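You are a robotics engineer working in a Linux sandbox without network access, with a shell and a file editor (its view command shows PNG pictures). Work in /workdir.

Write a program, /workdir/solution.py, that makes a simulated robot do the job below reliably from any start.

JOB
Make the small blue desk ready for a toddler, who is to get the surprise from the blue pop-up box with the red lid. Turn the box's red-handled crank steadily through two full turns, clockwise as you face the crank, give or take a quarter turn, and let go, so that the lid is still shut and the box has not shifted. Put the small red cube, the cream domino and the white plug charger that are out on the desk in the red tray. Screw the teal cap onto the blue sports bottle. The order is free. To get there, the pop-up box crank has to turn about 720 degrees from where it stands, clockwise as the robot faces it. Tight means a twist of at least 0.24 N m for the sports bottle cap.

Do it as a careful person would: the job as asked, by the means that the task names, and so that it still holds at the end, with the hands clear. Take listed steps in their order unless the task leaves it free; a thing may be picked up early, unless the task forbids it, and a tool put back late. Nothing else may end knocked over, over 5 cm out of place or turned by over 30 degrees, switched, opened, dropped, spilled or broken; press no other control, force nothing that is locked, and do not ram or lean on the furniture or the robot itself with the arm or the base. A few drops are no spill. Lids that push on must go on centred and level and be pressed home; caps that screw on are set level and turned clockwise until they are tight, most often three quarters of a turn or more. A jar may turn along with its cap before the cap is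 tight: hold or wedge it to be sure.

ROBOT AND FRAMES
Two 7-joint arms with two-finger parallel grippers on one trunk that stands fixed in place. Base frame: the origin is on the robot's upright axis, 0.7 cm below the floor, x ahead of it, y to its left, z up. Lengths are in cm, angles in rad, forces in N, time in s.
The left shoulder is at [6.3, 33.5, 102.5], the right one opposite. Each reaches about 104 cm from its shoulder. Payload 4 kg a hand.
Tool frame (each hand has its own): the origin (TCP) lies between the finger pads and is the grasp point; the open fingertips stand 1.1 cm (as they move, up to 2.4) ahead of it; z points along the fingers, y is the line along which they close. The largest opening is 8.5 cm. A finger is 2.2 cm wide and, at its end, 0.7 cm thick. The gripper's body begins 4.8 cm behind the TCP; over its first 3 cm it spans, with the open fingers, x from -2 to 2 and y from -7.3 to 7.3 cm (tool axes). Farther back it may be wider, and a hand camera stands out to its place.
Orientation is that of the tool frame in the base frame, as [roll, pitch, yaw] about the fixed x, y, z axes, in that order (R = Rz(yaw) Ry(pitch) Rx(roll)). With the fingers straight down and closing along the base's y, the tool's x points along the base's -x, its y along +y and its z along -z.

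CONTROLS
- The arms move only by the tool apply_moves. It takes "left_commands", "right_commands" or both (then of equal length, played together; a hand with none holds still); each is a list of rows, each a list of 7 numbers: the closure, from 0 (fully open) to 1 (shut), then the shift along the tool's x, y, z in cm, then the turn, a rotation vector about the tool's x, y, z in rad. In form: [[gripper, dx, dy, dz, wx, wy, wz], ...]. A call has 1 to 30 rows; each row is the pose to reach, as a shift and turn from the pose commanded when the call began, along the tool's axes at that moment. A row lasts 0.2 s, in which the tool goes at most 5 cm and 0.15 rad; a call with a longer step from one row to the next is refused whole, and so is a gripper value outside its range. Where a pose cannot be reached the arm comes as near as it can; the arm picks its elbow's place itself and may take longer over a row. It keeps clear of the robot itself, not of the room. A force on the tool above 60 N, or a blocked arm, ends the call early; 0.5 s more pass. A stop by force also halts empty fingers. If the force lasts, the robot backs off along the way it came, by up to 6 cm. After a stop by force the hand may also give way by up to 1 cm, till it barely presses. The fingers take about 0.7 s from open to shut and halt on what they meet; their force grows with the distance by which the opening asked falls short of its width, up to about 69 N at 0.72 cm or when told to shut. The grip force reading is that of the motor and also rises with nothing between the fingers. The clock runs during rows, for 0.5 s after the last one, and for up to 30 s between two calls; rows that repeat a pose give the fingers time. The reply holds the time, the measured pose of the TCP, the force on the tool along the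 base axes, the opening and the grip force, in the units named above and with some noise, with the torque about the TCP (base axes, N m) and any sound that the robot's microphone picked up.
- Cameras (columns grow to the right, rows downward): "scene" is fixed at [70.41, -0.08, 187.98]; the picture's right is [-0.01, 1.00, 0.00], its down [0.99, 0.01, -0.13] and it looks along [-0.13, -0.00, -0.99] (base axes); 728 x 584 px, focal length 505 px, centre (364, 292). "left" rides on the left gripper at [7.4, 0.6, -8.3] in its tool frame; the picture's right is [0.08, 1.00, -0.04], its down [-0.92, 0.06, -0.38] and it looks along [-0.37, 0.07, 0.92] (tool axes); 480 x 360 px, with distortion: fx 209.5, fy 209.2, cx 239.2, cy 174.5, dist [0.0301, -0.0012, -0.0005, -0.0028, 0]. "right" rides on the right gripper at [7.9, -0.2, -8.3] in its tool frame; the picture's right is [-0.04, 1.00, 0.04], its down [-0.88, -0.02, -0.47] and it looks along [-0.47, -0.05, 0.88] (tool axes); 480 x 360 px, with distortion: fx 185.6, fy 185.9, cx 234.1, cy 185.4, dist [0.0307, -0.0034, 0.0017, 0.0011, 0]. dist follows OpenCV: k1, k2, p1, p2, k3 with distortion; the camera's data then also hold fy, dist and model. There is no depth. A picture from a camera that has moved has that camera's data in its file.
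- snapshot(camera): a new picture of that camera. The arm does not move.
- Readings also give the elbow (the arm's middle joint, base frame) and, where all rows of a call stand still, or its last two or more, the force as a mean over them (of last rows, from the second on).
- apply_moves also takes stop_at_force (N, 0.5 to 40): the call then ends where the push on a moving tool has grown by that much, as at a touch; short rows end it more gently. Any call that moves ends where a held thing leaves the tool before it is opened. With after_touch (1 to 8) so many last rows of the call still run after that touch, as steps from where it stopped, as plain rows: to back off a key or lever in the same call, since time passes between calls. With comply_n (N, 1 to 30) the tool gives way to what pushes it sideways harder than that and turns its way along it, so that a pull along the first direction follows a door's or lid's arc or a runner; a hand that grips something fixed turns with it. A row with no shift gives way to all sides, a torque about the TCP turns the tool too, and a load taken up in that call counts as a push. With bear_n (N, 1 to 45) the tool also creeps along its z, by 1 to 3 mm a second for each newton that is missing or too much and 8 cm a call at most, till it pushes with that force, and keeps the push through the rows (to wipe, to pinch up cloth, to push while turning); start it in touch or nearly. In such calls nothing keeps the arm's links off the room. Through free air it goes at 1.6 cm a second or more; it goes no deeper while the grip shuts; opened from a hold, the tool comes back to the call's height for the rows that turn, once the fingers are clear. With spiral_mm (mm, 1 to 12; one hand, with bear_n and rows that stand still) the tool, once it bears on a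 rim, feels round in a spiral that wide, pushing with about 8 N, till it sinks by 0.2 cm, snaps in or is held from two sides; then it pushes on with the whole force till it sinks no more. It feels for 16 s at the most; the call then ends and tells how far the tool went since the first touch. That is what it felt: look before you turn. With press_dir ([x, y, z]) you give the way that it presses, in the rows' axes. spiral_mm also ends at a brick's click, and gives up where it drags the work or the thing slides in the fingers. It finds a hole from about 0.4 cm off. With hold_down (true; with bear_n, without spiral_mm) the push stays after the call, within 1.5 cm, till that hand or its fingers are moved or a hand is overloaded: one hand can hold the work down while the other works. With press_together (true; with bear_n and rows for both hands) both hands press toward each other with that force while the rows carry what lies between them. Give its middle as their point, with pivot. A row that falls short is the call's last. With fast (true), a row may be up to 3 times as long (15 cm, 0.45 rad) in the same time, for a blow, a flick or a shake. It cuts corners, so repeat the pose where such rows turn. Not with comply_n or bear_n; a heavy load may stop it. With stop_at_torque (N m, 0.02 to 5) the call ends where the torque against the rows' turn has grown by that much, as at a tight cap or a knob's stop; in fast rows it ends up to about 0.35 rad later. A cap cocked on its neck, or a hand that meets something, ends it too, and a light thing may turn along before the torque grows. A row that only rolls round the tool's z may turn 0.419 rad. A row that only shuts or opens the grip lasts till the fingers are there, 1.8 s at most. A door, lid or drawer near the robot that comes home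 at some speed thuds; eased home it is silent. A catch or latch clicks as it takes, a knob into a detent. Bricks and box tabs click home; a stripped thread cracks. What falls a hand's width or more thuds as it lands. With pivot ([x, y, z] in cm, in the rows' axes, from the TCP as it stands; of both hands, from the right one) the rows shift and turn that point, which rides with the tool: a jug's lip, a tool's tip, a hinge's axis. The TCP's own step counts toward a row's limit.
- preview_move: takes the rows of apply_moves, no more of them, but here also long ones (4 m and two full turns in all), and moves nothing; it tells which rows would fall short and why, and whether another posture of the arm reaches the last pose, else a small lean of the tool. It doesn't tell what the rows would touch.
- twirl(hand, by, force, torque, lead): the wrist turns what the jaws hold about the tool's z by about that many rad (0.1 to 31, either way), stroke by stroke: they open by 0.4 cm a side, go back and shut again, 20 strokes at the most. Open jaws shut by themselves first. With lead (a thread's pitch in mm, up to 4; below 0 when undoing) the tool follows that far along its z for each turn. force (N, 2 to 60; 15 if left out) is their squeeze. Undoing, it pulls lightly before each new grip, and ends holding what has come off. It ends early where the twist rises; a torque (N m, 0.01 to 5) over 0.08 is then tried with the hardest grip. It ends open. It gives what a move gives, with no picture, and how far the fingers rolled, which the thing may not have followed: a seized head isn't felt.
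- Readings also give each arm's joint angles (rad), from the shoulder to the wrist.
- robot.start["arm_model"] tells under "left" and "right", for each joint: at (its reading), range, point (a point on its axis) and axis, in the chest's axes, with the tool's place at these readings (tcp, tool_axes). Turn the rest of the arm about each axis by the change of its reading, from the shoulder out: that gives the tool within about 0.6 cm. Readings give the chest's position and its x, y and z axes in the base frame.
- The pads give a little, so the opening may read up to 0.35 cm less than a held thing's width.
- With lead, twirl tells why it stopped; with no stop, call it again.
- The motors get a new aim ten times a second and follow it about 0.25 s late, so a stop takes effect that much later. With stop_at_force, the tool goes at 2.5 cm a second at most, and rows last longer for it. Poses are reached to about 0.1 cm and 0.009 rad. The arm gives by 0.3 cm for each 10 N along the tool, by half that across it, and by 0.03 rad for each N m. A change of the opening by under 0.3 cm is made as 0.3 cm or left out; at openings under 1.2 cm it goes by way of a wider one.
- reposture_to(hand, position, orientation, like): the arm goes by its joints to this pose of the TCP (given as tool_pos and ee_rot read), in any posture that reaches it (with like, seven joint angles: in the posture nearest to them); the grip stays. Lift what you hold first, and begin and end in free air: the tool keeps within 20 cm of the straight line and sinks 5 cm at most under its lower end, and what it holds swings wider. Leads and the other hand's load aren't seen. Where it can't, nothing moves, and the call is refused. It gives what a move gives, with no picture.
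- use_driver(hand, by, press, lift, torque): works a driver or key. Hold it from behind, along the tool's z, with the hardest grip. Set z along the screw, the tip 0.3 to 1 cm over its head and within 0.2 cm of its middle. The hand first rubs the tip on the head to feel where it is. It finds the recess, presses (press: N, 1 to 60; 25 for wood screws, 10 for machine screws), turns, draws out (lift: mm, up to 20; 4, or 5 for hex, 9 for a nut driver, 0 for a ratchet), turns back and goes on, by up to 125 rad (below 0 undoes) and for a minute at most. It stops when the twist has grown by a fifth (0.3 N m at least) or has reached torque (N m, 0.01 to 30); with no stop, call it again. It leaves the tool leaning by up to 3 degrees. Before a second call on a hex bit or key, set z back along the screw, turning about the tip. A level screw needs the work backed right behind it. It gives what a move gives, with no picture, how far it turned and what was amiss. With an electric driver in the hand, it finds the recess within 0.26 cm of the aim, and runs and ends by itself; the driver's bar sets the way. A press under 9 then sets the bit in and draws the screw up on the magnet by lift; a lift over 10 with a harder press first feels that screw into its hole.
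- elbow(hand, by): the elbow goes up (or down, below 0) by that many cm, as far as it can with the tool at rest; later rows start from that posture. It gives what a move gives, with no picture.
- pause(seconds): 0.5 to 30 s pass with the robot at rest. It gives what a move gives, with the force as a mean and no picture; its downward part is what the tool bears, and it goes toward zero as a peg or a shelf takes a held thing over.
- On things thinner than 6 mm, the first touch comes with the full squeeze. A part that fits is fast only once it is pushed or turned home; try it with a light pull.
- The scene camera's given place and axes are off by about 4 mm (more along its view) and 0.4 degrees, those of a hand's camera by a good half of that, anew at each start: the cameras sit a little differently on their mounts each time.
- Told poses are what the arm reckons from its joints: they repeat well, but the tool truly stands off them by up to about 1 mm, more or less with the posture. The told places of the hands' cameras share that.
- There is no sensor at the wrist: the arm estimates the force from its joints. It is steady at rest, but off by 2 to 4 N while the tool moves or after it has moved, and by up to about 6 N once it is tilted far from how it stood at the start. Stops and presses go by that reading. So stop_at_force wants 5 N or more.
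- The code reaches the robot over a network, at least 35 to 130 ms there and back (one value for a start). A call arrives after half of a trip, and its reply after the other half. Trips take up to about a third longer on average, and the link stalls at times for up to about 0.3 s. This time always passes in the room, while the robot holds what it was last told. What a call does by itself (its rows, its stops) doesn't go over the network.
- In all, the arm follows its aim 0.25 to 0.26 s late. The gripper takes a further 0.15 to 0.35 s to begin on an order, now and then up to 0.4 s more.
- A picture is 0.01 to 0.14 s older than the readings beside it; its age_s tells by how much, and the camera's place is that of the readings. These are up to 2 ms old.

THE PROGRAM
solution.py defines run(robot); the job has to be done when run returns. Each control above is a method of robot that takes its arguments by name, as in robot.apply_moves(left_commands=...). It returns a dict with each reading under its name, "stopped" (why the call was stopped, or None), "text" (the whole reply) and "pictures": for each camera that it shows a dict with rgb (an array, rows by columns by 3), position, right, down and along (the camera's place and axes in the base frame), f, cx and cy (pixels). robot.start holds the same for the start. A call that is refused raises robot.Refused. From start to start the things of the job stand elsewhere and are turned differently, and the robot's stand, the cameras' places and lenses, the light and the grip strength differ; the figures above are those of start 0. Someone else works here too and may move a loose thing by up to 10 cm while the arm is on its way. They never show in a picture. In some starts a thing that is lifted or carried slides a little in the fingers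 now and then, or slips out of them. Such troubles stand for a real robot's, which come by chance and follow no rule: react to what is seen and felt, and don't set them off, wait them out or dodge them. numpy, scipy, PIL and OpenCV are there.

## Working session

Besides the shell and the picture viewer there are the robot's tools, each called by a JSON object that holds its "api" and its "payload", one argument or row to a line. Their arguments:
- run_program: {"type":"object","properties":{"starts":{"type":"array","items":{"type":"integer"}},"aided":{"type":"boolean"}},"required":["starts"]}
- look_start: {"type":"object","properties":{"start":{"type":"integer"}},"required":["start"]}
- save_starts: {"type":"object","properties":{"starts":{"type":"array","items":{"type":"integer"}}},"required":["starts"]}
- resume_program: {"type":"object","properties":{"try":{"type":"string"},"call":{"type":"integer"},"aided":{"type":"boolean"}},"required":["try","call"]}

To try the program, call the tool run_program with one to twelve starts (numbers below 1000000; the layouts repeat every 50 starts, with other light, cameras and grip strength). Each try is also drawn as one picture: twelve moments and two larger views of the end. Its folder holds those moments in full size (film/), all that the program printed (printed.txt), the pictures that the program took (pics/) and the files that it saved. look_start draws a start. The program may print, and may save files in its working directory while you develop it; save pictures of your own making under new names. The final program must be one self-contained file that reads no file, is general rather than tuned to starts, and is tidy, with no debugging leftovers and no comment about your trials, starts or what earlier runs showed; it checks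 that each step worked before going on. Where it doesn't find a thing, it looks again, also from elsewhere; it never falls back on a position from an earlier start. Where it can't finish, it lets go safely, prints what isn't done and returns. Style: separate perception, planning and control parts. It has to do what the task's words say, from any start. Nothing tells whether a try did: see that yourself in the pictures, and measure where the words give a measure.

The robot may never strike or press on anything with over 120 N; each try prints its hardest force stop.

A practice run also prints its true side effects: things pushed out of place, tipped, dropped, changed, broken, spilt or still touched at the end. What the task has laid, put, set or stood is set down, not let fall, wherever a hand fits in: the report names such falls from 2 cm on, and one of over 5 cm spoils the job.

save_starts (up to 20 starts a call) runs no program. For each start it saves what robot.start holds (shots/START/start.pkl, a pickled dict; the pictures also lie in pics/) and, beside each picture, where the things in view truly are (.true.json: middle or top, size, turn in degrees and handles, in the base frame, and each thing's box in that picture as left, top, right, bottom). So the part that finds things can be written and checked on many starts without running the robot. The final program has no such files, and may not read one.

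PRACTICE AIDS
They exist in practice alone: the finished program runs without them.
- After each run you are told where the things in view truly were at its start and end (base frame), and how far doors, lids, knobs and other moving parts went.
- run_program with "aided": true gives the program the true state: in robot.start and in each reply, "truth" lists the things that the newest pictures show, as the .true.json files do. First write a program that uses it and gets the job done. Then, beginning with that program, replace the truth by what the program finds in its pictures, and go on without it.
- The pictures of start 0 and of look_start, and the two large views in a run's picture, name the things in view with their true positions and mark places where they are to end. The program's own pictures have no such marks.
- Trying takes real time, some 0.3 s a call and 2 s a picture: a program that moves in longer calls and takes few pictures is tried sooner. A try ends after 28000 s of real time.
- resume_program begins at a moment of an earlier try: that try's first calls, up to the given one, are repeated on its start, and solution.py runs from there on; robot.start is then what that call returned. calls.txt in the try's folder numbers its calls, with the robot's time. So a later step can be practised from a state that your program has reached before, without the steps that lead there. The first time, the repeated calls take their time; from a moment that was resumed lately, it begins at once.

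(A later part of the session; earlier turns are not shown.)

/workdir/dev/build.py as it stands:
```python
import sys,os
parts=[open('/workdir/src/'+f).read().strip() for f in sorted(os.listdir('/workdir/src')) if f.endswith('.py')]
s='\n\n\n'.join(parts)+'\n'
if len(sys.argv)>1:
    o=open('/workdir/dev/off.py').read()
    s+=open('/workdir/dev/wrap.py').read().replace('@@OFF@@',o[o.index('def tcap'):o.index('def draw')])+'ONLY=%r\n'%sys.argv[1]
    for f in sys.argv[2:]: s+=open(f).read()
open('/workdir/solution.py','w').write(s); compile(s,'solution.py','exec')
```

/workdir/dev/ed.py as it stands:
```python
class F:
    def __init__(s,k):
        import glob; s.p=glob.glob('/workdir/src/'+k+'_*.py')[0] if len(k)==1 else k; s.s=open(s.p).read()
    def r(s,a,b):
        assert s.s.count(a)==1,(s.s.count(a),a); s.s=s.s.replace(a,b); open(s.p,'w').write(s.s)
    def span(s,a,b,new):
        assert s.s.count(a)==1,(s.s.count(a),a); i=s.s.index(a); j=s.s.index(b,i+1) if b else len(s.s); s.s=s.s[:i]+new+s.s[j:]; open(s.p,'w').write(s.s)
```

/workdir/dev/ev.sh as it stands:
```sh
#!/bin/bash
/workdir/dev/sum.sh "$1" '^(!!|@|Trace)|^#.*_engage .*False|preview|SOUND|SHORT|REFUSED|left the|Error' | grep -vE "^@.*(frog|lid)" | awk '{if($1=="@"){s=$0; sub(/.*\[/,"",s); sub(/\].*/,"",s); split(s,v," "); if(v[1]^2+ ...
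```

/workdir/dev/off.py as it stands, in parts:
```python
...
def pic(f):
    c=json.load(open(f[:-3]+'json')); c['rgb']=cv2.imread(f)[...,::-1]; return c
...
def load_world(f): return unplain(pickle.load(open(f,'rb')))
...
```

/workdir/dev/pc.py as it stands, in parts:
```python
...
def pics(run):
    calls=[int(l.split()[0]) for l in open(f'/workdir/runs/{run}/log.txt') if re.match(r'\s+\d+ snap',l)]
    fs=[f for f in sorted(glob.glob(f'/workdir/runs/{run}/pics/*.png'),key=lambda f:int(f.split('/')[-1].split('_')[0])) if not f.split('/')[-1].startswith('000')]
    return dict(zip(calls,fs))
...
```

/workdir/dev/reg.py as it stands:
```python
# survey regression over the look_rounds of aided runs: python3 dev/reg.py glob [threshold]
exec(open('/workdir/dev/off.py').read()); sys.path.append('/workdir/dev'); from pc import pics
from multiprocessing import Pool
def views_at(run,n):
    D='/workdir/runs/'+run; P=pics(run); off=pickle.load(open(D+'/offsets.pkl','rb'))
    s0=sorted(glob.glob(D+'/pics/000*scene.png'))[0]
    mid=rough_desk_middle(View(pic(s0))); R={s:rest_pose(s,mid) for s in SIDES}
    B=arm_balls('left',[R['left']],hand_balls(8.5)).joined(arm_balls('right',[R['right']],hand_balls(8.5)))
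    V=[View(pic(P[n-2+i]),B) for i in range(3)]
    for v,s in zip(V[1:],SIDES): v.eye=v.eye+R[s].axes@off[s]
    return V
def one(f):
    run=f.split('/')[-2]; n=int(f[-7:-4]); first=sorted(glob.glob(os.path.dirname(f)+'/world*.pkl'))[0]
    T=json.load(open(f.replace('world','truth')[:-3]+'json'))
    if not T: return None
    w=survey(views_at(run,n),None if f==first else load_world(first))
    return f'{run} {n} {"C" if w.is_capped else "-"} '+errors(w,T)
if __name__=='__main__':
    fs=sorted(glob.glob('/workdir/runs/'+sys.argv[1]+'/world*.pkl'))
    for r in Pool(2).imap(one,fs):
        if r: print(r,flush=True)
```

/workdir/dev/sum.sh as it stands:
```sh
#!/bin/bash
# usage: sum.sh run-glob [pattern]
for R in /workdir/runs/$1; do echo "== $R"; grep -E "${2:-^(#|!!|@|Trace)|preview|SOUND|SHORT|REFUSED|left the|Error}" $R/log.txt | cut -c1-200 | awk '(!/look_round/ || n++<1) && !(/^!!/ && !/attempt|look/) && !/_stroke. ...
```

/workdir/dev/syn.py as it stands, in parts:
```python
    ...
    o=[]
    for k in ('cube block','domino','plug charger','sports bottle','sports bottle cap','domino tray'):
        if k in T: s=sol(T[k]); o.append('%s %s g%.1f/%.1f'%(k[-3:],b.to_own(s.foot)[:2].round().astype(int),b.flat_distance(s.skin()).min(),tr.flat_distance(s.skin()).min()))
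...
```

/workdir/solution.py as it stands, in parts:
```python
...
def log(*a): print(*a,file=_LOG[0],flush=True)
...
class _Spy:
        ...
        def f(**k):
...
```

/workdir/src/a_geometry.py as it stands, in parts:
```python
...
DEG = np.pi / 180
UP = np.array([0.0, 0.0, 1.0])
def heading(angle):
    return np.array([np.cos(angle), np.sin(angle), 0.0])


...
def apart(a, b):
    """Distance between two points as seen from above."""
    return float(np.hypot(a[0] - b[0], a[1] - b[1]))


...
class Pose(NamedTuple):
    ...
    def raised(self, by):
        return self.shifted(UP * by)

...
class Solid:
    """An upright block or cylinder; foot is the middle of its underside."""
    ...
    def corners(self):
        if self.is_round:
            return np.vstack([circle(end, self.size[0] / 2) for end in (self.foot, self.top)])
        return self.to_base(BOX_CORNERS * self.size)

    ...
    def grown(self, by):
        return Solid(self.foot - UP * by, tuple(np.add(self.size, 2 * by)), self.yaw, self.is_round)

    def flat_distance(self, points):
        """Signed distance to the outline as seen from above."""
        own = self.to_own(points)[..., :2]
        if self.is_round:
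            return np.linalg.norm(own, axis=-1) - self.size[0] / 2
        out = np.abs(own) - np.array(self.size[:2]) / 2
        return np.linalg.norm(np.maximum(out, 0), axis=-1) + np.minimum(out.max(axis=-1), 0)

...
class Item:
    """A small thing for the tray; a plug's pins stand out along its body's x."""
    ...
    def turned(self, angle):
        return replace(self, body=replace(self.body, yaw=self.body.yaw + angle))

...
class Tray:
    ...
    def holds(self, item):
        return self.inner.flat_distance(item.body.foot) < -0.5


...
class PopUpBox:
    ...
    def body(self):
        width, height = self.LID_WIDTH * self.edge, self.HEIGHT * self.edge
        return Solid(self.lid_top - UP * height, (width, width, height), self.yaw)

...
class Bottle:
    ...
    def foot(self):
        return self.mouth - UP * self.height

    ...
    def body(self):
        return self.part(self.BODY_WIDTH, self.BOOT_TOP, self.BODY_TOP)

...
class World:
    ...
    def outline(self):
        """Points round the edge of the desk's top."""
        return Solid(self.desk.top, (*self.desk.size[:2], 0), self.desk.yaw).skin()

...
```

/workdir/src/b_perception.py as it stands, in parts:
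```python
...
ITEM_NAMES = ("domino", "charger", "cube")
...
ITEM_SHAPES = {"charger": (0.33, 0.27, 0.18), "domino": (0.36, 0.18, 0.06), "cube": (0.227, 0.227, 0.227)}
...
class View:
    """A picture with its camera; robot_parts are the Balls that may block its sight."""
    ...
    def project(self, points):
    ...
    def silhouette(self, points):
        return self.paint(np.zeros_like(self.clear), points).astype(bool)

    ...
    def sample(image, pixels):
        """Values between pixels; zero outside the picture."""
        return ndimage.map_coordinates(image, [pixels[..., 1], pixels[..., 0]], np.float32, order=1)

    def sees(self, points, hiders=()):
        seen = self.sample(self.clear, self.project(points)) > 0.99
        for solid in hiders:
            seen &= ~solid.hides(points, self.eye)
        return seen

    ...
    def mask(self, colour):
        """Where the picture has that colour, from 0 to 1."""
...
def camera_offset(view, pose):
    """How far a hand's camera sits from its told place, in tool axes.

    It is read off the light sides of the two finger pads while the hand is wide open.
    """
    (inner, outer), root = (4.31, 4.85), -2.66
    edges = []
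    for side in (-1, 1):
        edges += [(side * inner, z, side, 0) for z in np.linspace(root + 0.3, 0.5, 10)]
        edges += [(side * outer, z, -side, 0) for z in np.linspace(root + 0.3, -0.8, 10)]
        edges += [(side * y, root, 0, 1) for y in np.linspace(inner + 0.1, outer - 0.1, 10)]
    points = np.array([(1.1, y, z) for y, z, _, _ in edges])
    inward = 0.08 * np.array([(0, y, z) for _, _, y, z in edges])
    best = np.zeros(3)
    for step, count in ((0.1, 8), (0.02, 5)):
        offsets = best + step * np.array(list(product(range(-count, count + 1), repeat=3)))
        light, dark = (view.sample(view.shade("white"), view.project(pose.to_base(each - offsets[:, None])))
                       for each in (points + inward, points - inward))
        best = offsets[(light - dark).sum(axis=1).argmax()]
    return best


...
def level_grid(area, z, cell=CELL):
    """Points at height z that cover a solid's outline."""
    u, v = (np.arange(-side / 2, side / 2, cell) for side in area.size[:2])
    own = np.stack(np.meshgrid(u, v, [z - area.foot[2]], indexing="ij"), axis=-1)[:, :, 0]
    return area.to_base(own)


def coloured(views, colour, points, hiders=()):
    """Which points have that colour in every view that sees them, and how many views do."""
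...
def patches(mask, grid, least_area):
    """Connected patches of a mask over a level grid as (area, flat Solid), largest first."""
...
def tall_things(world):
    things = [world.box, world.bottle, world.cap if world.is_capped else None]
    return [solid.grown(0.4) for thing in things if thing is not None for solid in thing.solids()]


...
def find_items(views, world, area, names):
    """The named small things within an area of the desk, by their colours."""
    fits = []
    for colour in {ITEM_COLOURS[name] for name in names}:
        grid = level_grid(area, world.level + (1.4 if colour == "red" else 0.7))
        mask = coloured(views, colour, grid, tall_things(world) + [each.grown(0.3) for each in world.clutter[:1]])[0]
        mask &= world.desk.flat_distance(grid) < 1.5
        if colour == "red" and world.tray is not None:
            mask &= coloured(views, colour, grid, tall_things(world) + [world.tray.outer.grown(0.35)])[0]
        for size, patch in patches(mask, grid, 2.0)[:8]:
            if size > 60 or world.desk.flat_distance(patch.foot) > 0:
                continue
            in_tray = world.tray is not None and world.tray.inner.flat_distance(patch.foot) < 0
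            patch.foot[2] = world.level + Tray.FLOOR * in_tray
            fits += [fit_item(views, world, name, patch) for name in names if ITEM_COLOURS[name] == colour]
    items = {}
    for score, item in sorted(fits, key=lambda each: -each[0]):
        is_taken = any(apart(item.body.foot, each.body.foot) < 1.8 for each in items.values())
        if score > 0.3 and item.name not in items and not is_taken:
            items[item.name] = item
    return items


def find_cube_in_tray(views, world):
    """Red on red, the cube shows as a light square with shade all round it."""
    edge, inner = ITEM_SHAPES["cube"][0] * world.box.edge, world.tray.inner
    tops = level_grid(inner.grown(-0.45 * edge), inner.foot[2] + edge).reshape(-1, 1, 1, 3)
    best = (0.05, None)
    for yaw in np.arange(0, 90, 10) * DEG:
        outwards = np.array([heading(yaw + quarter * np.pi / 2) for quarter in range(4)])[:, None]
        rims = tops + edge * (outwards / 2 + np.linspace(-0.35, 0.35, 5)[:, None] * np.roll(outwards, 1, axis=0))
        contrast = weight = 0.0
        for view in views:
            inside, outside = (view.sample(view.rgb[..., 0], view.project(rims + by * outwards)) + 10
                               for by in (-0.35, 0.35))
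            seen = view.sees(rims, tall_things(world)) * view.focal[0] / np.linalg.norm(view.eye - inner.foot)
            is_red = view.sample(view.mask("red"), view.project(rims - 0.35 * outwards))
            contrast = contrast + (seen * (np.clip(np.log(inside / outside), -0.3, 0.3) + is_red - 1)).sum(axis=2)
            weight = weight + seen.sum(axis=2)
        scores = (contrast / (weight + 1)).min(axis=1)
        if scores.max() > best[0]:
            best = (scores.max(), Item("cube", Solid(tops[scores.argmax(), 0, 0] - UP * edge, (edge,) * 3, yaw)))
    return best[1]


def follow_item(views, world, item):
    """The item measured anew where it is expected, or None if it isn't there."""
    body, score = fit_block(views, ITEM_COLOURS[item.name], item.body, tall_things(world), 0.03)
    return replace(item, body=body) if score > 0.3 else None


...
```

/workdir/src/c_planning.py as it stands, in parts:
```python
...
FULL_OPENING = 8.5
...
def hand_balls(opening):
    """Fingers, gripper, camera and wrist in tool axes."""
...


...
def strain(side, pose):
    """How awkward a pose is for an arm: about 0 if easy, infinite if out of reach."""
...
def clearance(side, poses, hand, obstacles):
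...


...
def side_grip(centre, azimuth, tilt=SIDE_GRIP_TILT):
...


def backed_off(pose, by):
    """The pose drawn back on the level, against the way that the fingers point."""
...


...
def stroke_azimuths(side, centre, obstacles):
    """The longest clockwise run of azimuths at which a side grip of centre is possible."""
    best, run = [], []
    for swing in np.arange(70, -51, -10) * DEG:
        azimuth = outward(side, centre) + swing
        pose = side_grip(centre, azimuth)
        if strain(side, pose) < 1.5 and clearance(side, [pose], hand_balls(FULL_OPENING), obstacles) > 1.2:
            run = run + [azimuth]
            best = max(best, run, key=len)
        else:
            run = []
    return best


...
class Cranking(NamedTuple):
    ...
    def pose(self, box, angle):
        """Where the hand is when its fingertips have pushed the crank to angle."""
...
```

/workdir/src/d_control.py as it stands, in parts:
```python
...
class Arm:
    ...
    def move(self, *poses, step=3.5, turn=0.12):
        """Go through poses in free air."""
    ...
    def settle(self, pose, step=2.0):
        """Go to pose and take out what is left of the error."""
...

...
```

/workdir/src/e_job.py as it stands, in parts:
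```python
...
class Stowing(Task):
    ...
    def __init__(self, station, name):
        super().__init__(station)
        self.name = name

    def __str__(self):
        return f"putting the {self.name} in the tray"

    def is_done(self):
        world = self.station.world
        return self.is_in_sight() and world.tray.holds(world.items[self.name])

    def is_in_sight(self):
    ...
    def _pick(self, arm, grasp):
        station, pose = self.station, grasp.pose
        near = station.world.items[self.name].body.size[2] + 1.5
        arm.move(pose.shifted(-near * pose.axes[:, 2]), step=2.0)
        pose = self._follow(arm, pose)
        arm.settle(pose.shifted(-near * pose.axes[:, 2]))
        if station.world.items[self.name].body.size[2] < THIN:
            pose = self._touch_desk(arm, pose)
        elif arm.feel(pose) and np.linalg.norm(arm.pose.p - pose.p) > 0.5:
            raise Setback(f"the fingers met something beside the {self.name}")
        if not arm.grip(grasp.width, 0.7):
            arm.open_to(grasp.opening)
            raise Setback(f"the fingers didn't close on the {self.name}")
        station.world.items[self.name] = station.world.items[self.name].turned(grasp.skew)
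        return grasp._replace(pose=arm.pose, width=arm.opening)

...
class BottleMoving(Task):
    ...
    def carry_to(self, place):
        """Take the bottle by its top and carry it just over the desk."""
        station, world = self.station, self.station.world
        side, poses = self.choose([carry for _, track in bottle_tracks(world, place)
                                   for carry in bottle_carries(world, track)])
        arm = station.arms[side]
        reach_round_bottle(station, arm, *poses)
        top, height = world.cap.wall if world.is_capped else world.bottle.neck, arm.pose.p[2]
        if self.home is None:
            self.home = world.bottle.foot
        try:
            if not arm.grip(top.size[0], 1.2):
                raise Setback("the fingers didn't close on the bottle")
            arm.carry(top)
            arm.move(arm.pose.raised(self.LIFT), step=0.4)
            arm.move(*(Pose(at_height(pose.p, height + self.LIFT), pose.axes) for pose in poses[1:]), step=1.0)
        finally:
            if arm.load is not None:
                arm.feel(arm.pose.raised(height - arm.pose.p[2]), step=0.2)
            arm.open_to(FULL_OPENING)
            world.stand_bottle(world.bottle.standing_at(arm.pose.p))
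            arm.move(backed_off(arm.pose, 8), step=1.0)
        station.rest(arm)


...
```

View /workdir/v/a.png

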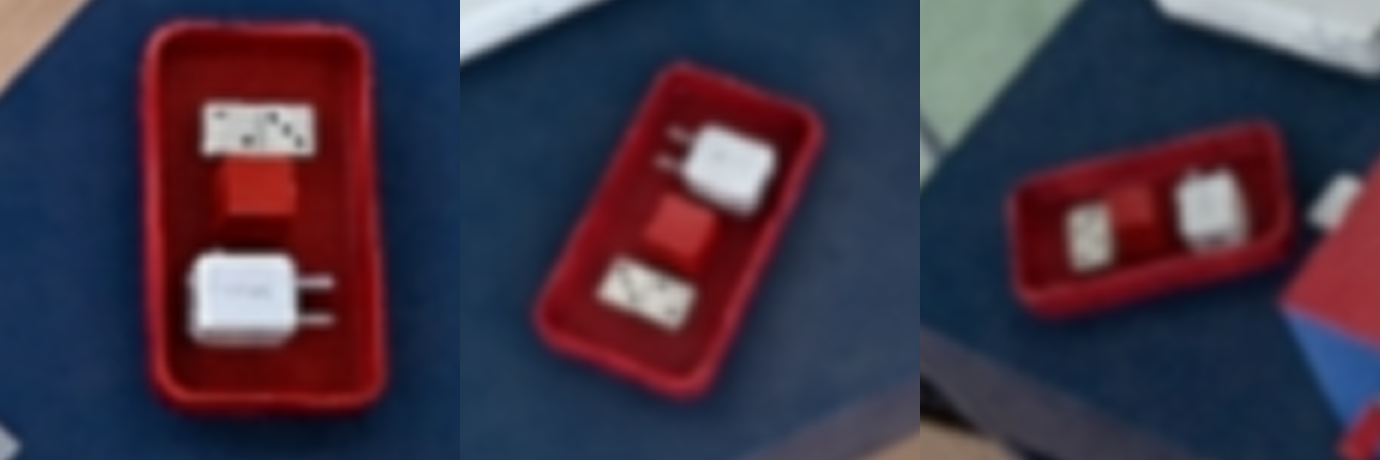

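```bash
cd /workdir && cat > /tmp/e.py <<'EOF'
exec(open('/workdir/dev/ed.py').read())
c=F('c')
c.r('''        pose = side_grip(centre, azimuth)
        if strain(side, pose) < 1.5 and clearance(side, [pose], hand_balls(FULL_OPENING), obstacles) > 1.2:''','''        way_in = [backed_off(side_grip(centre, azimuth), by) for by in (0, 8)]
        if (max(strain(side, pose) for pose in way_in) < 1.5
                and clearance(side, way_in, hand_balls(FULL_OPENING), obstacles) > 1.2):''')
e=F('e')
e.r('arm.move(arm.pose.raised(self.LIFT), step=0.4)','arm.settle(arm.pose.raised(self.LIFT), step=0.4)')
b=F('b')
b.span('        mask &= world.desk.flat_distance(grid) < 1.5\n','            if size > 60','''        if colour == "red" and world.tray is not None:
            mask &= coloured(views, colour, grid, tall_things(world) + [world.tray.outer.grown(0.35)])[0]
        found = patches(mask & (world.desk.flat_distance(grid) < 1.5), grid, 2.0)[:8]
        # At the desk's edge a thing may run into a floor of its own colour.
        found += [(size, patch) for size, patch in patches(mask & (world.desk.flat_distance(grid) < -1.5), grid, 2.0)[:8]
                  if all(apart(patch.foot, other.foot) > 0.5 for _, other in found)]
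        for size, patch in found:
''')
b.span('def find_cube_in_tray','def follow_item','''def find_cube_in_tray(views, world):
    """Red on red, the cube shows as a square that is a brighter red than all round it and than the tray's floor."""
    edge, inner = ITEM_SHAPES["cube"][0] * world.box.edge, world.tray.inner
    tops = level_grid(inner.grown(-0.45 * edge), inner.foot[2] + edge).reshape(-1, 1, 1, 3)
    reds = [np.log(np.maximum(view.rgb[..., 0] - view.rgb[..., 1], 0) + 10) for view in views]
    floors = [np.percentile(view.sample(red, view.project(tops)), 60) for view, red in zip(views, reds)]
    best = (0.05, None)
    for yaw in np.arange(0, 90, 10) * DEG:
        outwards = np.array([heading(yaw + quarter * np.pi / 2) for quarter in range(4)])[:, None]
        rims = tops + edge * (outwards / 2 + np.linspace(-0.35, 0.35, 5)[:, None] * np.roll(outwards, 1, axis=0))
        contrast = weight = 0.0
        for view, red, floor in zip(views, reds, floors):
            inside, outside = (view.sample(red, view.project(rims + by * outwards)) for by in (-0.35, 0.35))
            seen = view.sees(rims, tall_things(world)) * view.focal[0] / np.linalg.norm(view.eye - inner.foot)
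            contrast = contrast + (seen * np.clip([inside - outside, inside - floor], -0.3, 0.3)).sum(axis=-1)
            weight = weight + seen.sum(axis=-1)
        scores = (contrast / (weight + 1)).min(axis=(0, 2))
        if scores.max() > best[0]:
            best = (scores.max(), Item("cube", Solid(tops[scores.argmax(), 0, 0] - UP * edge, (edge,) * 3, yaw)))
    return best[1]


''')
EOF
python3 /tmp/e.py; cat > /tmp/t.py <<'EOF'
__name__='x'
exec(open('/workdir/dev/reg.py').read()); __name__='__main__'
import inspect,re
src=open('src/b_perception.py').read(); f=src[src.index('def find_cube_in_tray'):src.index('def follow_item')].replace('(0.05, None)','(-9, None)').replace('return best[1]','return best'); exec(f)
def two(f):
    run=f.split('/')[-2]; n=int(f[-7:-4]); T=json.load(open(f.replace('world','truth')[:-3]+'json')); w=load_world(f)
    s,c=find_cube_in_tray(views_at(run,n),w); t=np.array(T['cube block']['centre'])
    return bool(w.tray.inner.flat_distance(t)<0),round(float(s),2),round(apart(t,c.body.foot),1),run,n
R=Pool(2).map(two,sorted(glob.glob('/workdir/runs/02[012]_*/world*.pkl')))
print('out',sorted(r for r in R if not r[0])[-6:]); print('in',sorted(r for r in R if r[0])[:14],max(r[2] for r in R if r[0]))
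w=load_world('runs/022_start56/world032.pkl'); v=View(pic(pics('022_start56')[37])); v.desk_outline=w.outline(); it=w.items['charger']
print(find_items([v],w,Solid(it.body.foot,(10,10,0)),ITEM_NAMES),it)
EOF
OMP_NUM_THREADS=1 python3 /tmp/t.py
```

```text
out [(False, 0.07, 18.1, '020_start3', 72), (False, 0.08, 24.5, '022_start18', 73), (False, 0.08, 27.5, '020_start7', 58), (False, 0.09, 18.8, '021_start16', 71), (False, 0.09, 23.6, '022_start56', 83), (False, 0.09, 33.2, '022_start19', 75)]
in [(True, 0.08, 0.2, '021_start15', 290), (True, 0.09, 0.1, '021_start15', 287), (True, 0.09, 0.2, '021_start15', 87), (True, 0.1, 0.2, '021_start15', 250), (True, 0.1, 0.2, '021_start15', 338), (True, 0.1, 0.2, '021_start15', 378), (True, 0.1, 0.3, '021_start11', 142), (True, 0.1, 0.3, '021_start15', 375), (True, 0.1, 0.4, '021_start11', 85), (True, 0.1, 0.4, '021_start11', 148), (True, 0.1, 0.5, '021_start11', 145), (True, 0.1, 0.5, '021_start11', 151), (True, 0.1, 0.5, '022_start11', 86), (True, 0.1, 0.5, '022_start11', 284)] 1.1
{'charger': Item(name='charger', body=Solid(foot=array([53.13, 46.74, 66.99]), size=(np.float64(3.930911208890445), np.float64(3.2162000800012733), np.float64(2.1441333866675154)), yaw=np.float64(7.243953472339502), is_round=False), pins=np.float64(1.690407384388556))} Item(name='charger', body=Solid(foot=array([53.4 , 46.59, 66.99]), size=(np.float64(4.016244368394849), np.float64(3.286018119595786), np.float64(2.1906787463971904)), yaw=np.float64(0.9806448440496134), is_round=False), pins=np.float64(1.690407384388556))
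```

```bash
cd /workdir && cat > /tmp/t.py <<'EOF'
__name__='x'
exec(open('/workdir/dev/reg.py').read()); __name__='__main__'
def feats(views, world):
    edge, inner = ITEM_SHAPES["cube"][0] * world.box.edge, world.tray.inner
    tops = level_grid(inner.grown(-0.45 * edge), inner.foot[2] + edge).reshape(-1, 1, 1, 3)
    reds = [np.log(np.maximum(view.rgb[..., 0] - view.rgb[..., 1], 0) + 10) for view in views]
    floors=[]
    for view,red in zip(views,reds):
        px=view.project(level_grid(inner.grown(-.5),inner.foot[2])); ok=view.sample(view.mask('red'),px)>.99
        floors.append(np.median(view.sample(red,px)[ok]) if ok.any() else 0)
    E=[];B=[]
    for yaw in np.arange(0, 90, 10) * DEG:
        outwards = np.array([heading(yaw + quarter * np.pi / 2) for quarter in range(4)])[:, None]
        rims = tops + edge * (outwards / 2 + np.linspace(-0.35, 0.35, 5)[:, None] * np.roll(outwards, 1, axis=0))
        contrast = weight = 0.0
        for view, red, floor in zip(views, reds, floors):
            inside, outside = (view.sample(red, view.project(rims + by * outwards)) for by in (-0.35, 0.35))
            seen = view.sees(rims, tall_things(world)) * view.focal[0] / np.linalg.norm(view.eye - inner.foot)
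            contrast = contrast + (seen * np.clip([inside - outside, inside - floor], -0.3, 0.3)).sum(axis=-1)
            weight = weight + seen.sum(axis=-1)
        s=(contrast / (weight + 1)).min(axis=2); E.append(s[0]); B.append(s[1])
    return np.array(E),np.array(B),tops[:,0,0]
def two(f):
    run=f.split('/')[-2]; n=int(f[-7:-4]); T=json.load(open(f.replace('world','truth')[:-3]+'json')); w=load_world(f)
    t=np.array(T['cube block']['centre'])
    return bool(w.tray.inner.flat_distance(t)<0),feats(views_at(run,n),w),t,run,n
R=Pool(2).map(two,sorted(glob.glob('/workdir/runs/02[012]_*/world*.pkl')))
pickle.dump(R,open('/tmp/R.pkl','wb'))
for name,fn in (('E',lambda E,B:E),('B',lambda E,B:B),('min',np.minimum),('sum',lambda E,B:E+B)):
    S=[(r[0],round(float(fn(*r[1][:2]).max()),2),round(apart(r[2],r[1][2][fn(*r[1][:2]).max(axis=0).argmax()]),1)) for r in R]
    print(name,'out',sorted(s[1] for s in S if not s[0])[-8:],'in',sorted(s[1] for s in S if s[0])[:10],max(s[2] for s in S if s[0]))
EOF
OMP_NUM_THREADS=1 python3 /tmp/t.py
```

```text
E out [0.13, 0.13, 0.13, 0.14, 0.14, 0.15, 0.15, 0.17] in [0.11, 0.11, 0.11, 0.11, 0.12, 0.12, 0.12, 0.13, 0.13, 0.13] 8.7
B out [0.15, 0.15, 0.15, 0.16, 0.16, 0.16, 0.18, 0.19] in [0.1, 0.1, 0.1, 0.1, 0.1, 0.1, 0.1, 0.11, 0.11, 0.11] 2.2
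min out [0.05, 0.06, 0.06, 0.07, 0.07, 0.08, 0.09, 0.09] in [0.08, 0.09, 0.09, 0.09, 0.09, 0.09, 0.09, 0.09, 0.09, 0.1] 1.1
sum out [0.19, 0.19, 0.2, 0.21, 0.22, 0.23, 0.23, 0.24] in [0.19, 0.2, 0.2, 0.2, 0.21, 0.21, 0.21, 0.21, 0.21, 0.21] 1.0
```

```bash
cd /workdir && cat > /tmp/t.py <<'EOF'
__name__='x'
exec(open('/workdir/dev/reg.py').read()); __name__='__main__'
def feats(views, world,mode):
    edge, inner = ITEM_SHAPES["cube"][0] * world.box.edge, world.tray.inner
    tops = level_grid(inner.grown(-0.45 * edge), inner.foot[2] + edge).reshape(-1, 1, 1, 3)
    reds=[]
    for view in views:
        red=np.log(view.rgb[...,0]+10) if mode&1 else np.log(np.maximum(view.rgb[..., 0] - view.rgb[..., 1], 0) + 10)
        pure=ndimage.binary_erosion(view.mask('red')>0) if mode&2 else view.mask('red')>0
        floor=pure&view.silhouette(inner.corners())
        reds.append(np.where(pure,red,np.median(red[floor]) if floor.any() else 0))
    E=[]
    for yaw in np.arange(0, 90, 10) * DEG:
        outwards = np.array([heading(yaw + quarter * np.pi / 2) for quarter in range(4)])[:, None]
        rims = tops + edge * (outwards / 2 + np.linspace(-0.35, 0.35, 5)[:, None] * np.roll(outwards, 1, axis=0))
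        contrast = weight = 0.0
        for view, red in zip(views, reds):
            inside, outside = (view.sample(red, view.project(rims + by * outwards)) for by in (-0.35, 0.35))
            seen = view.sees(rims, tall_things(world)) * view.focal[0] / np.linalg.norm(view.eye - inner.foot)
            contrast = contrast + (seen * np.clip(inside - outside, -0.3, 0.3)).sum(axis=-1)
            weight = weight + seen.sum(axis=-1)
        E.append((contrast / (weight + 1)).min(axis=1))
    E=np.max(E,axis=0); return E.max(),tops[E.argmax(),0,0]
def two(f):
    run=f.split('/')[-2]; n=int(f[-7:-4]); T=json.load(open(f.replace('world','truth')[:-3]+'json')); w=load_world(f)
    t=np.array(T['cube block']['centre']); V=views_at(run,n)
    return bool(w.tray.inner.flat_distance(t)<0),[feats(V,w,m) for m in range(4)],t,run,n
R=Pool(2).map(two,sorted(glob.glob('/workdir/runs/02[012]_*/world*.pkl')))
for m in range(4):
    S=[(r[0],round(float(r[1][m][0]),3),round(apart(r[2],r[1][m][1]),1)) for r in R]
    print(m,'out',sorted(s[1] for s in S if not s[0])[-6:],'in',sorted(s[1] for s in S if s[0])[:10],max(s[2] for s in S if s[0]))
EOF
OMP_NUM_THREADS=1 python3 /tmp/t.py
```

```text
0 out [0.059, 0.062, 0.063, 0.064, 0.07, 0.072] in [0.09, 0.091, 0.094, 0.095, 0.097, 0.099, 0.101, 0.101, 0.101, 0.101] 1.1
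1 out [0.05, 0.053, 0.053, 0.055, 0.057, 0.071] in [0.151, 0.155, 0.155, 0.157, 0.157, 0.157, 0.158, 0.159, 0.159, 0.161] 1.0
2 out [0.047, 0.049, 0.051, 0.053, 0.054, 0.065] in [0.09, 0.091, 0.094, 0.099, 0.1, 0.101, 0.101, 0.101, 0.101, 0.101] 1.0
3 out [0.05, 0.05, 0.05, 0.051, 0.052, 0.077] in [0.143, 0.143, 0.146, 0.148, 0.148, 0.149, 0.149, 0.151, 0.152, 0.153] 1.0
```

```bash
cd /workdir && cat > /tmp/e.py <<'EOF'
exec(open('/workdir/dev/ed.py').read())
b=F('b')
b.span('def find_cube_in_tray','def follow_item','''def red_lightness(view, tray):
    """How light the red in a view is; all other colours count as the tray's floor."""
    lightness, is_red = np.log(view.rgb[..., 0] + 10), view.mask("red") > 0
    floor = lightness[is_red & view.silhouette(tray.inner.corners())]
    return np.where(is_red, lightness, np.median(floor) if floor.size else 0)


def find_cube_in_tray(views, world):
    """Red on red, the cube shows as a light square with shade all round it."""
    edge, inner = ITEM_SHAPES["cube"][0] * world.box.edge, world.tray.inner
    tops = level_grid(inner.grown(-0.45 * edge), inner.foot[2] + edge).reshape(-1, 1, 1, 3)
    reds = [red_lightness(view, world.tray) for view in views]
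    best = (0.1, None)
    for yaw in np.arange(0, 90, 10) * DEG:
        outwards = np.array([heading(yaw + quarter * np.pi / 2) for quarter in range(4)])[:, None]
        rims = tops + edge * (outwards / 2 + np.linspace(-0.35, 0.35, 5)[:, None] * np.roll(outwards, 1, axis=0))
        contrast = weight = 0.0
        for view, red in zip(views, reds):
            inside, outside = (view.sample(red, view.project(rims + by * outwards)) for by in (-0.35, 0.35))
            seen = view.sees(rims, tall_things(world)) * view.focal[0] / np.linalg.norm(view.eye - inner.foot)
            contrast = contrast + (seen * np.clip(inside - outside, -0.3, 0.3)).sum(axis=2)
            weight = weight + seen.sum(axis=2)
        scores = (contrast / (weight + 1)).min(axis=1)
        if scores.max() > best[0]:
            best = (scores.max(), Item("cube", Solid(tops[scores.argmax(), 0, 0] - UP * edge, (edge,) * 3, yaw)))
    return best[1]


''')
e=F('e')
e.r('''        self.name = name

''','''        self.name = name
        self.was_gripped = False

''')
e.r('''        world = self.station.world
        return self.name in world.items and world.tray is not None
''','''        """The item starts on the desk, so what looks like it in the tray counts only once it has been gripped."""
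        world = self.station.world
        return (self.name in world.items and world.tray is not None
                and (self.was_gripped or not world.tray.holds(world.items[self.name])))
''')
e.r('''        station.world.items[self.name] = station.world.items[self.name].turned(grasp.skew)
''','''        self.was_gripped = True
        station.world.items[self.name] = station.world.items[self.name].turned(grasp.skew)
''')
EOF
python3 /tmp/e.py && python3 dev/build.py dhucw
```

```text
(no output)
```

{"api": "run_program", "payload": {
  "starts": [100,101,102,103,104,105,107,108]
}}

```text
start 100: the program ran to its end; ended at 687 s after 343 calls; force stops 0; side effects: none; picture: runs/023_start100/film.png
truly, at the start (base frame, cm): pop-up box crank middle [50.6, -0.9, 86.8], turned to 0.0 degrees (shut 0.0, open 360.0); cube block middle [69.3, 8.8, 78.2], turned -135.0 degrees; domino tray middle [59.9, 28.9, 77.9], turned -28.0 degrees; domino middle [67.8, 36.6, 77.0], turned 175.0 degrees; domino tray top [59.9, 28.9, 77.0], turned -28.0 degrees; plug charger middle [57.6, 41.5, 77.9], turned -42.0 degrees; sports bottle middle [82.4, -19.0, 90.2], turned -172.0 degrees; pop-up box lid middle [60.2, -0.8, 90.7], turned to 0.5 degrees (shut 0.0, open 115.0); pop-up box middle [60.2, -1.0, 83.5], turned 180.0 degrees; sports bottle cap middle [57.0, -22.4, 79.4], turned -90.0 degrees
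truly, at the end (base frame, cm): pop-up box crank middle [50.6, -0.8, 86.8], turned to 715.7 degrees (shut 0.0, open 360.0); cube block middle [59.6, 28.6, 78.6], turned -52.0 degrees; domino tray middle [59.9, 28.9, 77.9], turned -28.0 degrees; domino middle [55.7, 31.0, 77.4], turned -118.0 degrees; domino tray top [59.9, 28.9, 77.0], turned -28.0 degrees; plug charger middle [64.2, 26.5, 78.3], turned 61.0 degrees; sports bottle middle [82.7, -18.4, 90.2], turned -173.0 degrees; pop-up box lid middle [60.2, -0.8, 90.7], turned to 0.0 degrees (shut 0.0, open 115.0)
truly, parts that move: pop-up box crank turns from 0 (shut) to 360 (open) degrees: 0 at the start, 0 to 715.7 on the way, 715.7 at the end; pop-up box lid turns from 0 (shut) to 115 (open) degrees: 0.5 at the start, 0 to 0.5 on the way, 0 at the end; small desk drawer slides from 0 (shut) to 318 (open) mm: 0 at the start, 0 to 0 on the way, 0 at the end; pop-up box frog slides from 0 (shut) to 106 (open) mm: 1.1 at the start, 1.1 to 1.1 on the way, 1.1 at the end
Setback in putting the cube in the tray: the fingers didn't close on the cube.
Setback in screwing the cap onto the bottle: there is no clear way for the left hand.
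Setback in screwing the cap onto the bottle: there is no clear way for the left hand.
The desk is ready.

start 101: the program ran to its end; ended at 461 s after 249 calls; force stops 0; side effects: none; picture: runs/023_start101/film.png
truly, at the start (base frame, cm): pop-up box crank middle [52.3, 17.8, 75.9], turned to 0.0 degrees (shut 0.0, open 360.0); cube block middle [81.6, 26.9, 68.3], turned 119.0 degrees; domino tray middle [64.8, 34.7, 68.0], turned -152.0 degrees; domino middle [60.0, 55.8, 67.2], turned 143.0 degrees; domino tray top [64.8, 34.7, 67.2], turned -152.0 degrees; plug charger middle [52.8, 52.9, 68.0], turned -26.0 degrees; sports bottle middle [85.1, 4.9, 78.9], turned 47.0 degrees; pop-up box lid middle [60.7, 18.6, 79.4], turned to 0.5 degrees (shut 0.0, open 115.0); sports bottle cap middle [59.3, -0.7, 69.4], turned -86.0 degrees; pop-up box middle [60.7, 18.4, 73.0], turned -176.0 degrees
truly, at the end (base frame, cm): pop-up box crank middle [52.4, 17.3, 75.9], turned to 732.5 degrees (shut 0.0, open 360.0); cube block middle [65.9, 35.6, 68.6], turned 89.0 degrees; domino tray middle [64.8, 34.7, 68.0], turned -152.0 degrees; domino middle [69.8, 37.4, 67.6], turned 118.0 degrees; domino tray top [64.8, 34.7, 67.2], turned -152.0 degrees; plug charger middle [61.0, 32.6, 68.4], turned 119.0 degrees; sports bottle middle [85.2, 4.9, 78.9], turned 45.0 degrees
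truly, parts that move: pop-up box crank turns from 0 (shut) to 360 (open) degrees: 0 at the start, 0 to 732.5 on the way, 732.5 at the end; pop-up box lid turns from 0 (shut) to 115 (open) degrees: 0.5 at the start, 0 to 0.5 on the way, 0 at the end; small desk drawer slides from 0 (shut) to 281 (open) mm: 0 at the start, 0 to 0 on the way, 0 at the end; white drawer tower third drawer slides from 0 (shut) to 188 (open) mm: 0 at the start, 0 to 0 on the way, 0 at the end; pop-up box frog slides from 0 (shut) to 94 (open) mm: 1 at the start, 1 to 1 on the way, 1 at the end
The desk is ready.

start 102: the program ran to its end; ended at 557 s after 295 calls; force stops 0; side effects: none; picture: runs/023_start102/film.png
truly, at the start (base frame, cm): pop-up box crank middle [49.1, -21.7, 85.7], turned to 0.0 degrees (shut 0.0, open 360.0); cube block middle [73.4, -4.1, 77.1], turned -28.0 degrees; domino tray middle [56.1, 7.6, 76.9], turned 80.0 degrees; domino middle [66.6, 14.0, 76.0], turned 6.0 degrees; domino tray top [56.1, 7.6, 76.0], turned 80.0 degrees; plug charger middle [63.9, -9.2, 76.8], turned 175.0 degrees; sports bottle middle [65.3, -52.4, 88.0], turned 176.0 degrees; pop-up box lid middle [58.5, -22.3, 89.5], turned to 0.5 degrees (shut 0.0, open 115.0); pop-up box middle [58.5, -22.5, 82.4], turned 175.0 degrees
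truly, at the end (base frame, cm): pop-up box crank middle [49.2, -22.0, 85.7], turned to 727.4 degrees (shut 0.0, open 360.0); cube block middle [56.0, 7.3, 77.6], turned -10.0 degrees; domino tray middle [56.1, 7.4, 76.9], turned 80.0 degrees; domino middle [55.1, 2.1, 76.4], turned -11.0 degrees; domino tray top [56.1, 7.4, 76.0], turned 80.0 degrees; plug charger middle [56.7, 12.3, 77.3], turned 170.0 degrees; sports bottle middle [65.4, -52.4, 88.0], turned -178.0 degrees; sports bottle cap middle [65.5, -52.2, 101.3], turned 78.0 degrees; pop-up box lid middle [58.6, -22.2, 89.5], turned to 0.0 degrees (shut 0.0, open 115.0)
truly, parts that move: pop-up box crank turns from 0 (shut) to 360 (open) degrees: 0 at the start, 0 to 727.4 on the way, 727.4 at the end; pop-up box lid turns from 0 (shut) to 115 (open) degrees: 0.5 at the start, 0 to 0.5 on the way, 0 at the end; small desk drawer slides from 0 (shut) to 314 (open) mm: 0 at the start, 0 to 0 on the way, 0 at the end; pop-up box frog slides from 0 (shut) to 105 (open) mm: 1.1 at the start, 1.1 to 1.1 on the way, 1.1 at the end
Setback in putting the domino in the tray: the domino isn't where it was.
The desk is ready.

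start 103: the program ran to its end; ended at 541 s after 292 calls; force stops 0; side effects: none; picture: runs/023_start103/film.png
truly, at the start (base frame, cm): pop-up box crank middle [46.8, -0.9, 77.7], turned to 0.0 degrees (shut 0.0, open 360.0); cube block middle [58.5, 9.4, 69.8], turned 169.0 degrees; domino tray middle [53.8, 24.7, 69.6], turned 151.0 degrees; domino middle [53.9, 13.5, 68.8], turned 91.0 degrees; domino tray top [53.8, 24.7, 68.8], turned 151.0 degrees; plug charger middle [58.9, 37.5, 69.5], turned -97.0 degrees; sports bottle middle [84.1, -25.2, 80.2], turned 74.0 degrees; pop-up box lid middle [55.4, -1.5, 81.2], turned to 0.5 degrees (shut 0.0, open 115.0); sports bottle cap middle [50.8, -20.7, 70.9], turned -95.0 degrees; pop-up box middle [55.4, -1.6, 74.6], turned 175.0 degrees
truly, at the end (base frame, cm): pop-up box crank middle [46.8, -1.5, 77.6], turned to 734.6 degrees (shut 0.0, open 360.0); cube block middle [53.2, 25.1, 70.2], turned 61.0 degrees; domino tray middle [53.8, 24.7, 69.6], turned 151.0 degrees; domino middle [50.3, 26.8, 69.1], turned 61.0 degrees; domino tray top [53.8, 24.7, 68.8], turned 151.0 degrees; plug charger middle [57.7, 22.4, 69.9], turned -119.0 degrees; sports bottle middle [84.4, -25.3, 80.2], turned 75.0 degrees
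truly, parts that move: pop-up box crank turns from 0 (shut) to 360 (open) degrees: 0 at the start, 0 to 734.6 on the way, 734.6 at the end; pop-up box lid turns from 0 (shut) to 115 (open) degrees: 0.5 at the start, 0 to 0.5 on the way, 0 at the end; small desk drawer slides from 0 (shut) to 287 (open) mm: 0 at the start, 0 to 0 on the way, 0 at the end; pop-up box frog slides from 0 (shut) to 96 (open) mm: 1 at the start, 1 to 1 on the way, 1 at the end
The desk is ready.

start 104: the program ran to its end; ended at 538 s after 294 calls; force stops 0; side effects: none; picture: runs/023_start104/film.png
truly, at the start (base frame, cm): pop-up box crank middle [44.8, -21.7, 87.6], turned to 0.0 degrees (shut 0.0, open 360.0); cube block middle [84.5, -28.4, 78.8], turned -88.0 degrees; domino tray middle [60.7, 2.2, 78.6], turned -141.0 degrees; domino middle [66.1, 17.9, 77.6], turned 135.0 degrees; domino tray top [60.7, 2.2, 77.6], turned -141.0 degrees; plug charger middle [50.3, 18.2, 78.5], turned -132.0 degrees; sports bottle middle [66.5, -39.3, 91.1], turned 128.0 degrees; pop-up box lid middle [54.5, -22.3, 91.6], turned to 0.5 degrees (shut 0.0, open 115.0); pop-up box middle [54.5, -22.5, 84.2], turned 175.0 degrees
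truly, at the end (base frame, cm): pop-up box crank middle [44.8, -22.1, 87.6], turned to 729.1 degrees (shut 0.0, open 360.0); cube block middle [61.4, 2.7, 79.3], turned -51.0 degrees; domino tray middle [60.7, 2.2, 78.6], turned -141.0 degrees; domino middle [65.5, 5.7, 78.1], turned 130.0 degrees; domino tray top [60.7, 2.2, 77.6], turned -141.0 degrees; plug charger middle [56.8, -0.8, 78.9], turned 129.0 degrees; sports bottle middle [66.5, -39.4, 91.1], turned 128.0 degrees; sports bottle cap middle [66.6, -39.2, 105.8], turned 55.0 degrees; pop-up box lid middle [54.6, -22.3, 91.6], turned to 0.0 degrees (shut 0.0, open 115.0); pop-up box middle [54.5, -22.5, 84.2], turned 175.0 degrees
truly, parts that move: pop-up box crank turns from 0 (shut) to 360 (open) degrees: 0 at the start, 0 to 729.1 on the way, 729.1 at the end; pop-up box lid turns from 0 (shut) to 115 (open) degrees: 0.5 at the start, 0 to 0.5 on the way, 0 at the end; small desk drawer slides from 0 (shut) to 324 (open) mm: 0 at the start, 0 to 0 on the way, 0 at the end; pop-up box frog slides from 0 (shut) to 108 (open) mm: 1.1 at the start, 1.1 to 1.1 on the way, 1.1 at the end
The desk is ready.

start 105: the program ran to its end; ended at 430 s after 249 calls; force stops 0; side effects: none; picture: runs/023_start105/film.png
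truly, at the start (base frame, cm): pop-up box crank middle [47.3, 11.4, 78.2], turned to 0.0 degrees (shut 0.0, open 360.0); cube block middle [57.7, 25.6, 70.2], turned 113.0 degrees; domino tray middle [54.5, 34.9, 70.0], turned -153.0 degrees; domino middle [56.9, 49.7, 69.2], turned 31.0 degrees; domino tray top [54.5, 34.9, 69.2], turned -153.0 degrees; plug charger middle [43.9, 47.0, 70.0], turned -163.0 degrees; sports bottle middle [71.2, -9.4, 81.1], turned 54.0 degrees; pop-up box lid middle [56.0, 12.5, 81.8], turned to 0.5 degrees (shut 0.0, open 115.0)
truly, at the end (base frame, cm): pop-up box crank middle [47.5, 11.1, 78.2], turned to 724.3 degrees (shut 0.0, open 360.0); cube block middle [54.7, 34.9, 70.6], turned -153.0 degrees; domino tray middle [54.5, 34.9, 70.0], turned -153.0 degrees; domino middle [50.7, 33.0, 69.6], turned -63.0 degrees; domino tray top [54.5, 34.9, 69.2], turned -153.0 degrees; plug charger middle [58.5, 36.7, 70.3], turned 117.0 degrees; sports bottle middle [71.1, -9.5, 81.1], turned 53.0 degrees; sports bottle cap middle [71.2, -9.4, 94.0], turned 40.0 degrees
truly, parts that move: pop-up box crank turns from 0 (shut) to 360 (open) degrees: 0 at the start, 0 to 724.3 on the way, 724.3 at the end; pop-up box lid turns from 0 (shut) to 115 (open) degrees: 0.5 at the start, 0 to 0.5 on the way, 0 at the end; small desk drawer slides from 0 (shut) to 291 (open) mm: 0 at the start, 0 to 0 on the way, 0 at the end; pop-up box frog slides from 0 (shut) to 97 (open) mm: 1 at the start, 1 to 1 on the way, 1 at the end
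The desk is ready.

start 107: the program ran to its end; ended at 554 s after 300 calls; force stops 0; side effects: none; picture: runs/023_start107/film.png
truly, at the start (base frame, cm): pop-up box crank middle [55.1, -12.3, 76.8], turned to 0.0 degrees (shut 0.0, open 360.0); cube block middle [87.3, -9.8, 69.1], turned -180.0 degrees; domino tray middle [66.6, 3.7, 68.8], turned -132.0 degrees; domino middle [69.7, 18.9, 68.1], turned 78.0 degrees; domino tray top [66.6, 3.7, 68.1], turned -132.0 degrees; plug charger middle [62.4, 25.9, 68.8], turned -123.0 degrees; sports bottle middle [77.9, -23.0, 79.6], turned 142.0 degrees; pop-up box lid middle [63.6, -12.8, 80.2], turned to 0.5 degrees (shut 0.0, open 115.0); pop-up box middle [63.6, -12.9, 73.8], turned 176.0 degrees
truly, at the end (base frame, cm): pop-up box crank middle [55.3, -12.0, 76.8], turned to 717.5 degrees (shut 0.0, open 360.0); cube block middle [67.7, 4.5, 69.4], turned -132.0 degrees; domino tray middle [66.6, 3.7, 68.8], turned -132.0 degrees; domino middle [69.5, 6.8, 68.4], turned 138.0 degrees; domino tray top [66.6, 3.7, 68.1], turned -132.0 degrees; plug charger middle [64.7, 1.5, 69.1], turned 138.0 degrees; sports bottle middle [78.1, -22.8, 79.6], turned 139.0 degrees
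truly, parts that move: pop-up box crank turns from 0 (shut) to 360 (open) degrees: 0 at the start, 0 to 717.6 on the way, 717.5 at the end; pop-up box lid turns from 0 (shut) to 115 (open) degrees: 0.5 at the start, 0 to 0.5 on the way, 0 at the end; small desk drawer slides from 0 (shut) to 282 (open) mm: 0 at the start, 0 to 0 on the way, 0 at the end; pop-up box frog slides from 0 (shut) to 94 (open) mm: 1 at the start, 1 to 1 on the way, 1 at the end
Setback in putting the charger in the tray: the charger isn't where it was.
The desk is ready.

start 108: the program ran to its end; ended at 522 s after 292 calls; force stops 0; side effects: none; picture: runs/023_start108/film.png
truly, at the start (base frame, cm): pop-up box crank middle [48.9, -19.7, 86.9], turned to 0.0 degrees (shut 0.0, open 360.0); cube block middle [61.8, -3.6, 78.2], turned 5.0 degrees; domino tray middle [78.2, -8.7, 77.9], turned 151.0 degrees; domino middle [66.3, 18.1, 77.0], turned -115.0 degrees; domino tray top [78.2, -8.7, 77.0], turned 151.0 degrees; plug charger middle [58.2, 18.7, 77.9], turned 104.0 degrees; sports bottle middle [87.5, -45.0, 90.3], turned -44.0 degrees; pop-up box lid middle [58.6, -19.4, 90.9], turned to 0.5 degrees (shut 0.0, open 115.0)
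truly, at the end (base frame, cm): pop-up box crank middle [48.9, -19.6, 86.9], turned to 724.5 degrees (shut 0.0, open 360.0); cube block middle [77.6, -8.4, 78.6], turned 61.0 degrees; domino tray middle [78.3, -8.7, 77.9], turned 151.0 degrees; domino middle [72.5, -5.6, 77.4], turned -119.0 degrees; domino tray top [78.3, -8.7, 77.0], turned 151.0 degrees; plug charger middle [82.8, -11.2, 78.3], turned 46.0 degrees; sports bottle middle [87.6, -45.2, 90.3], turned -44.0 degrees; pop-up box lid middle [58.6, -19.3, 90.8], turned to 0.1 degrees (shut 0.0, open 115.0); pop-up box middle [58.6, -19.5, 83.5], turned 179.0 degrees
truly, parts that move: pop-up box crank turns from 0 (shut) to 360 (open) degrees: 0 at the start, 0 to 724.5 on the way, 724.5 at the end; pop-up box lid turns from 0 (shut) to 115 (open) degrees: 0.5 at the start, 0 to 0.5 on the way, 0.1 at the end; small desk drawer slides from 0 (shut) to 321 (open) mm: 0 at the start, 0 to 0 on the way, 0 at the end; pop-up box frog slides from 0 (shut) to 107 (open) mm: 1.2 at the start, 1.1 to 1.2 on the way, 1.2 at the end
The desk is ready.
```

```bash
cd /workdir; dev/ev.sh '023_*'; grep -E "^(#|!!)" runs/023_start100/log.txt | grep -vE "_stroke|no truth|_count" | cut -c1-150
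```

```text
== /workdir/runs/023_start100
!! 71 attempt the fingers didn't close on the cube
!! 129 attempt there is no clear way for the left hand
!! 161 attempt there is no clear way for the left hand
== /workdir/runs/023_start101
== /workdir/runs/023_start102
!! 12 attempt the domino isn't where it was
== /workdir/runs/023_start103
== /workdir/runs/023_start104
    215 SHORT right hand out of reach, approached as far as the arm can: row 1 (row 1: the arm can't take that pose from this posture; short by 0.0 cm
    251 reposture_to REFUSED it found no way there; nothing moved
== /workdir/runs/023_start105
== /workdir/runs/023_start107
!! 40 attempt the charger isn't where it was
    220 SHORT right hand out of reach, approached as far as the arm can: row 1 (row 1: the arm can't take that pose from this posture; short by 0.0 cm
== /workdir/runs/023_start108
# 5 look_round 5.2s ['charger', 'cube', 'domino'] tray True bottle True cap True capped False
# 17 _pick 0.1s domino left az -4 tilt 0 w 2.56 of 4.6
# 26 attempt 1.9s putting the domino in the tray
# 33 look_round 5.0s ['charger', 'domino', 'cube'] tray True bottle True cap True capped False
# 43 _pick 0.1s charger left az -42 tilt 0 w 3.8 of 4.9
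# 53 attempt 2.9s putting the charger in the tray
# 60 look_round 4.0s ['charger', 'domino', 'cube'] tray True bottle True cap True capped False
!! 71 _pick the fingers didn't close on the cube
!! 71 attempt the fingers didn't close on the cube
# 79 look_round 3.7s ['charger', 'domino', 'cube'] tray True bottle True cap True capped False
# 89 _pick 0.0s cube left az 61 tilt 32 w 3.64 of 6.2
# 98 attempt 2.4s putting the cube in the tray
# 105 look_round 5.1s ['charger', 'domino', 'cube'] tray True bottle True cap True capped False
# 111 reach_round az 22 tilt 86 1 
!! 129 attempt there is no clear way for the left hand
# 137 look_round 5.1s ['charger', 'domino', 'cube'] tray True bottle True cap True capped False
# 143 reach_round az 22 tilt 86 1 
!! 161 attempt there is no clear way for the left hand
# 169 look_round 5.1s ['charger', 'domino', 'cube'] tray True bottle True cap True capped False
# 175 reach_round az 34 tilt 86 1 
# 200 _engage 0.0s True cap - bot -
# 298 attempt 2.0s screwing the cap onto the bottle
# 304 look_round 5.1s ['charger', 'domino', 'cube'] tray True bottle True cap True capped True
# 315 _measure_box 0.1s turned 0 60.0 -1.0 90.8
# 330 _measure_box 0.1s turned 715 59.9 -1.1 90.8
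# 332 attempt 1.3s turning the crank twice (it has turned 715 degrees)
# 343 look_round 5.3s ['charger', 'domino', 'cube'] tray True bottle True cap True capped True
```

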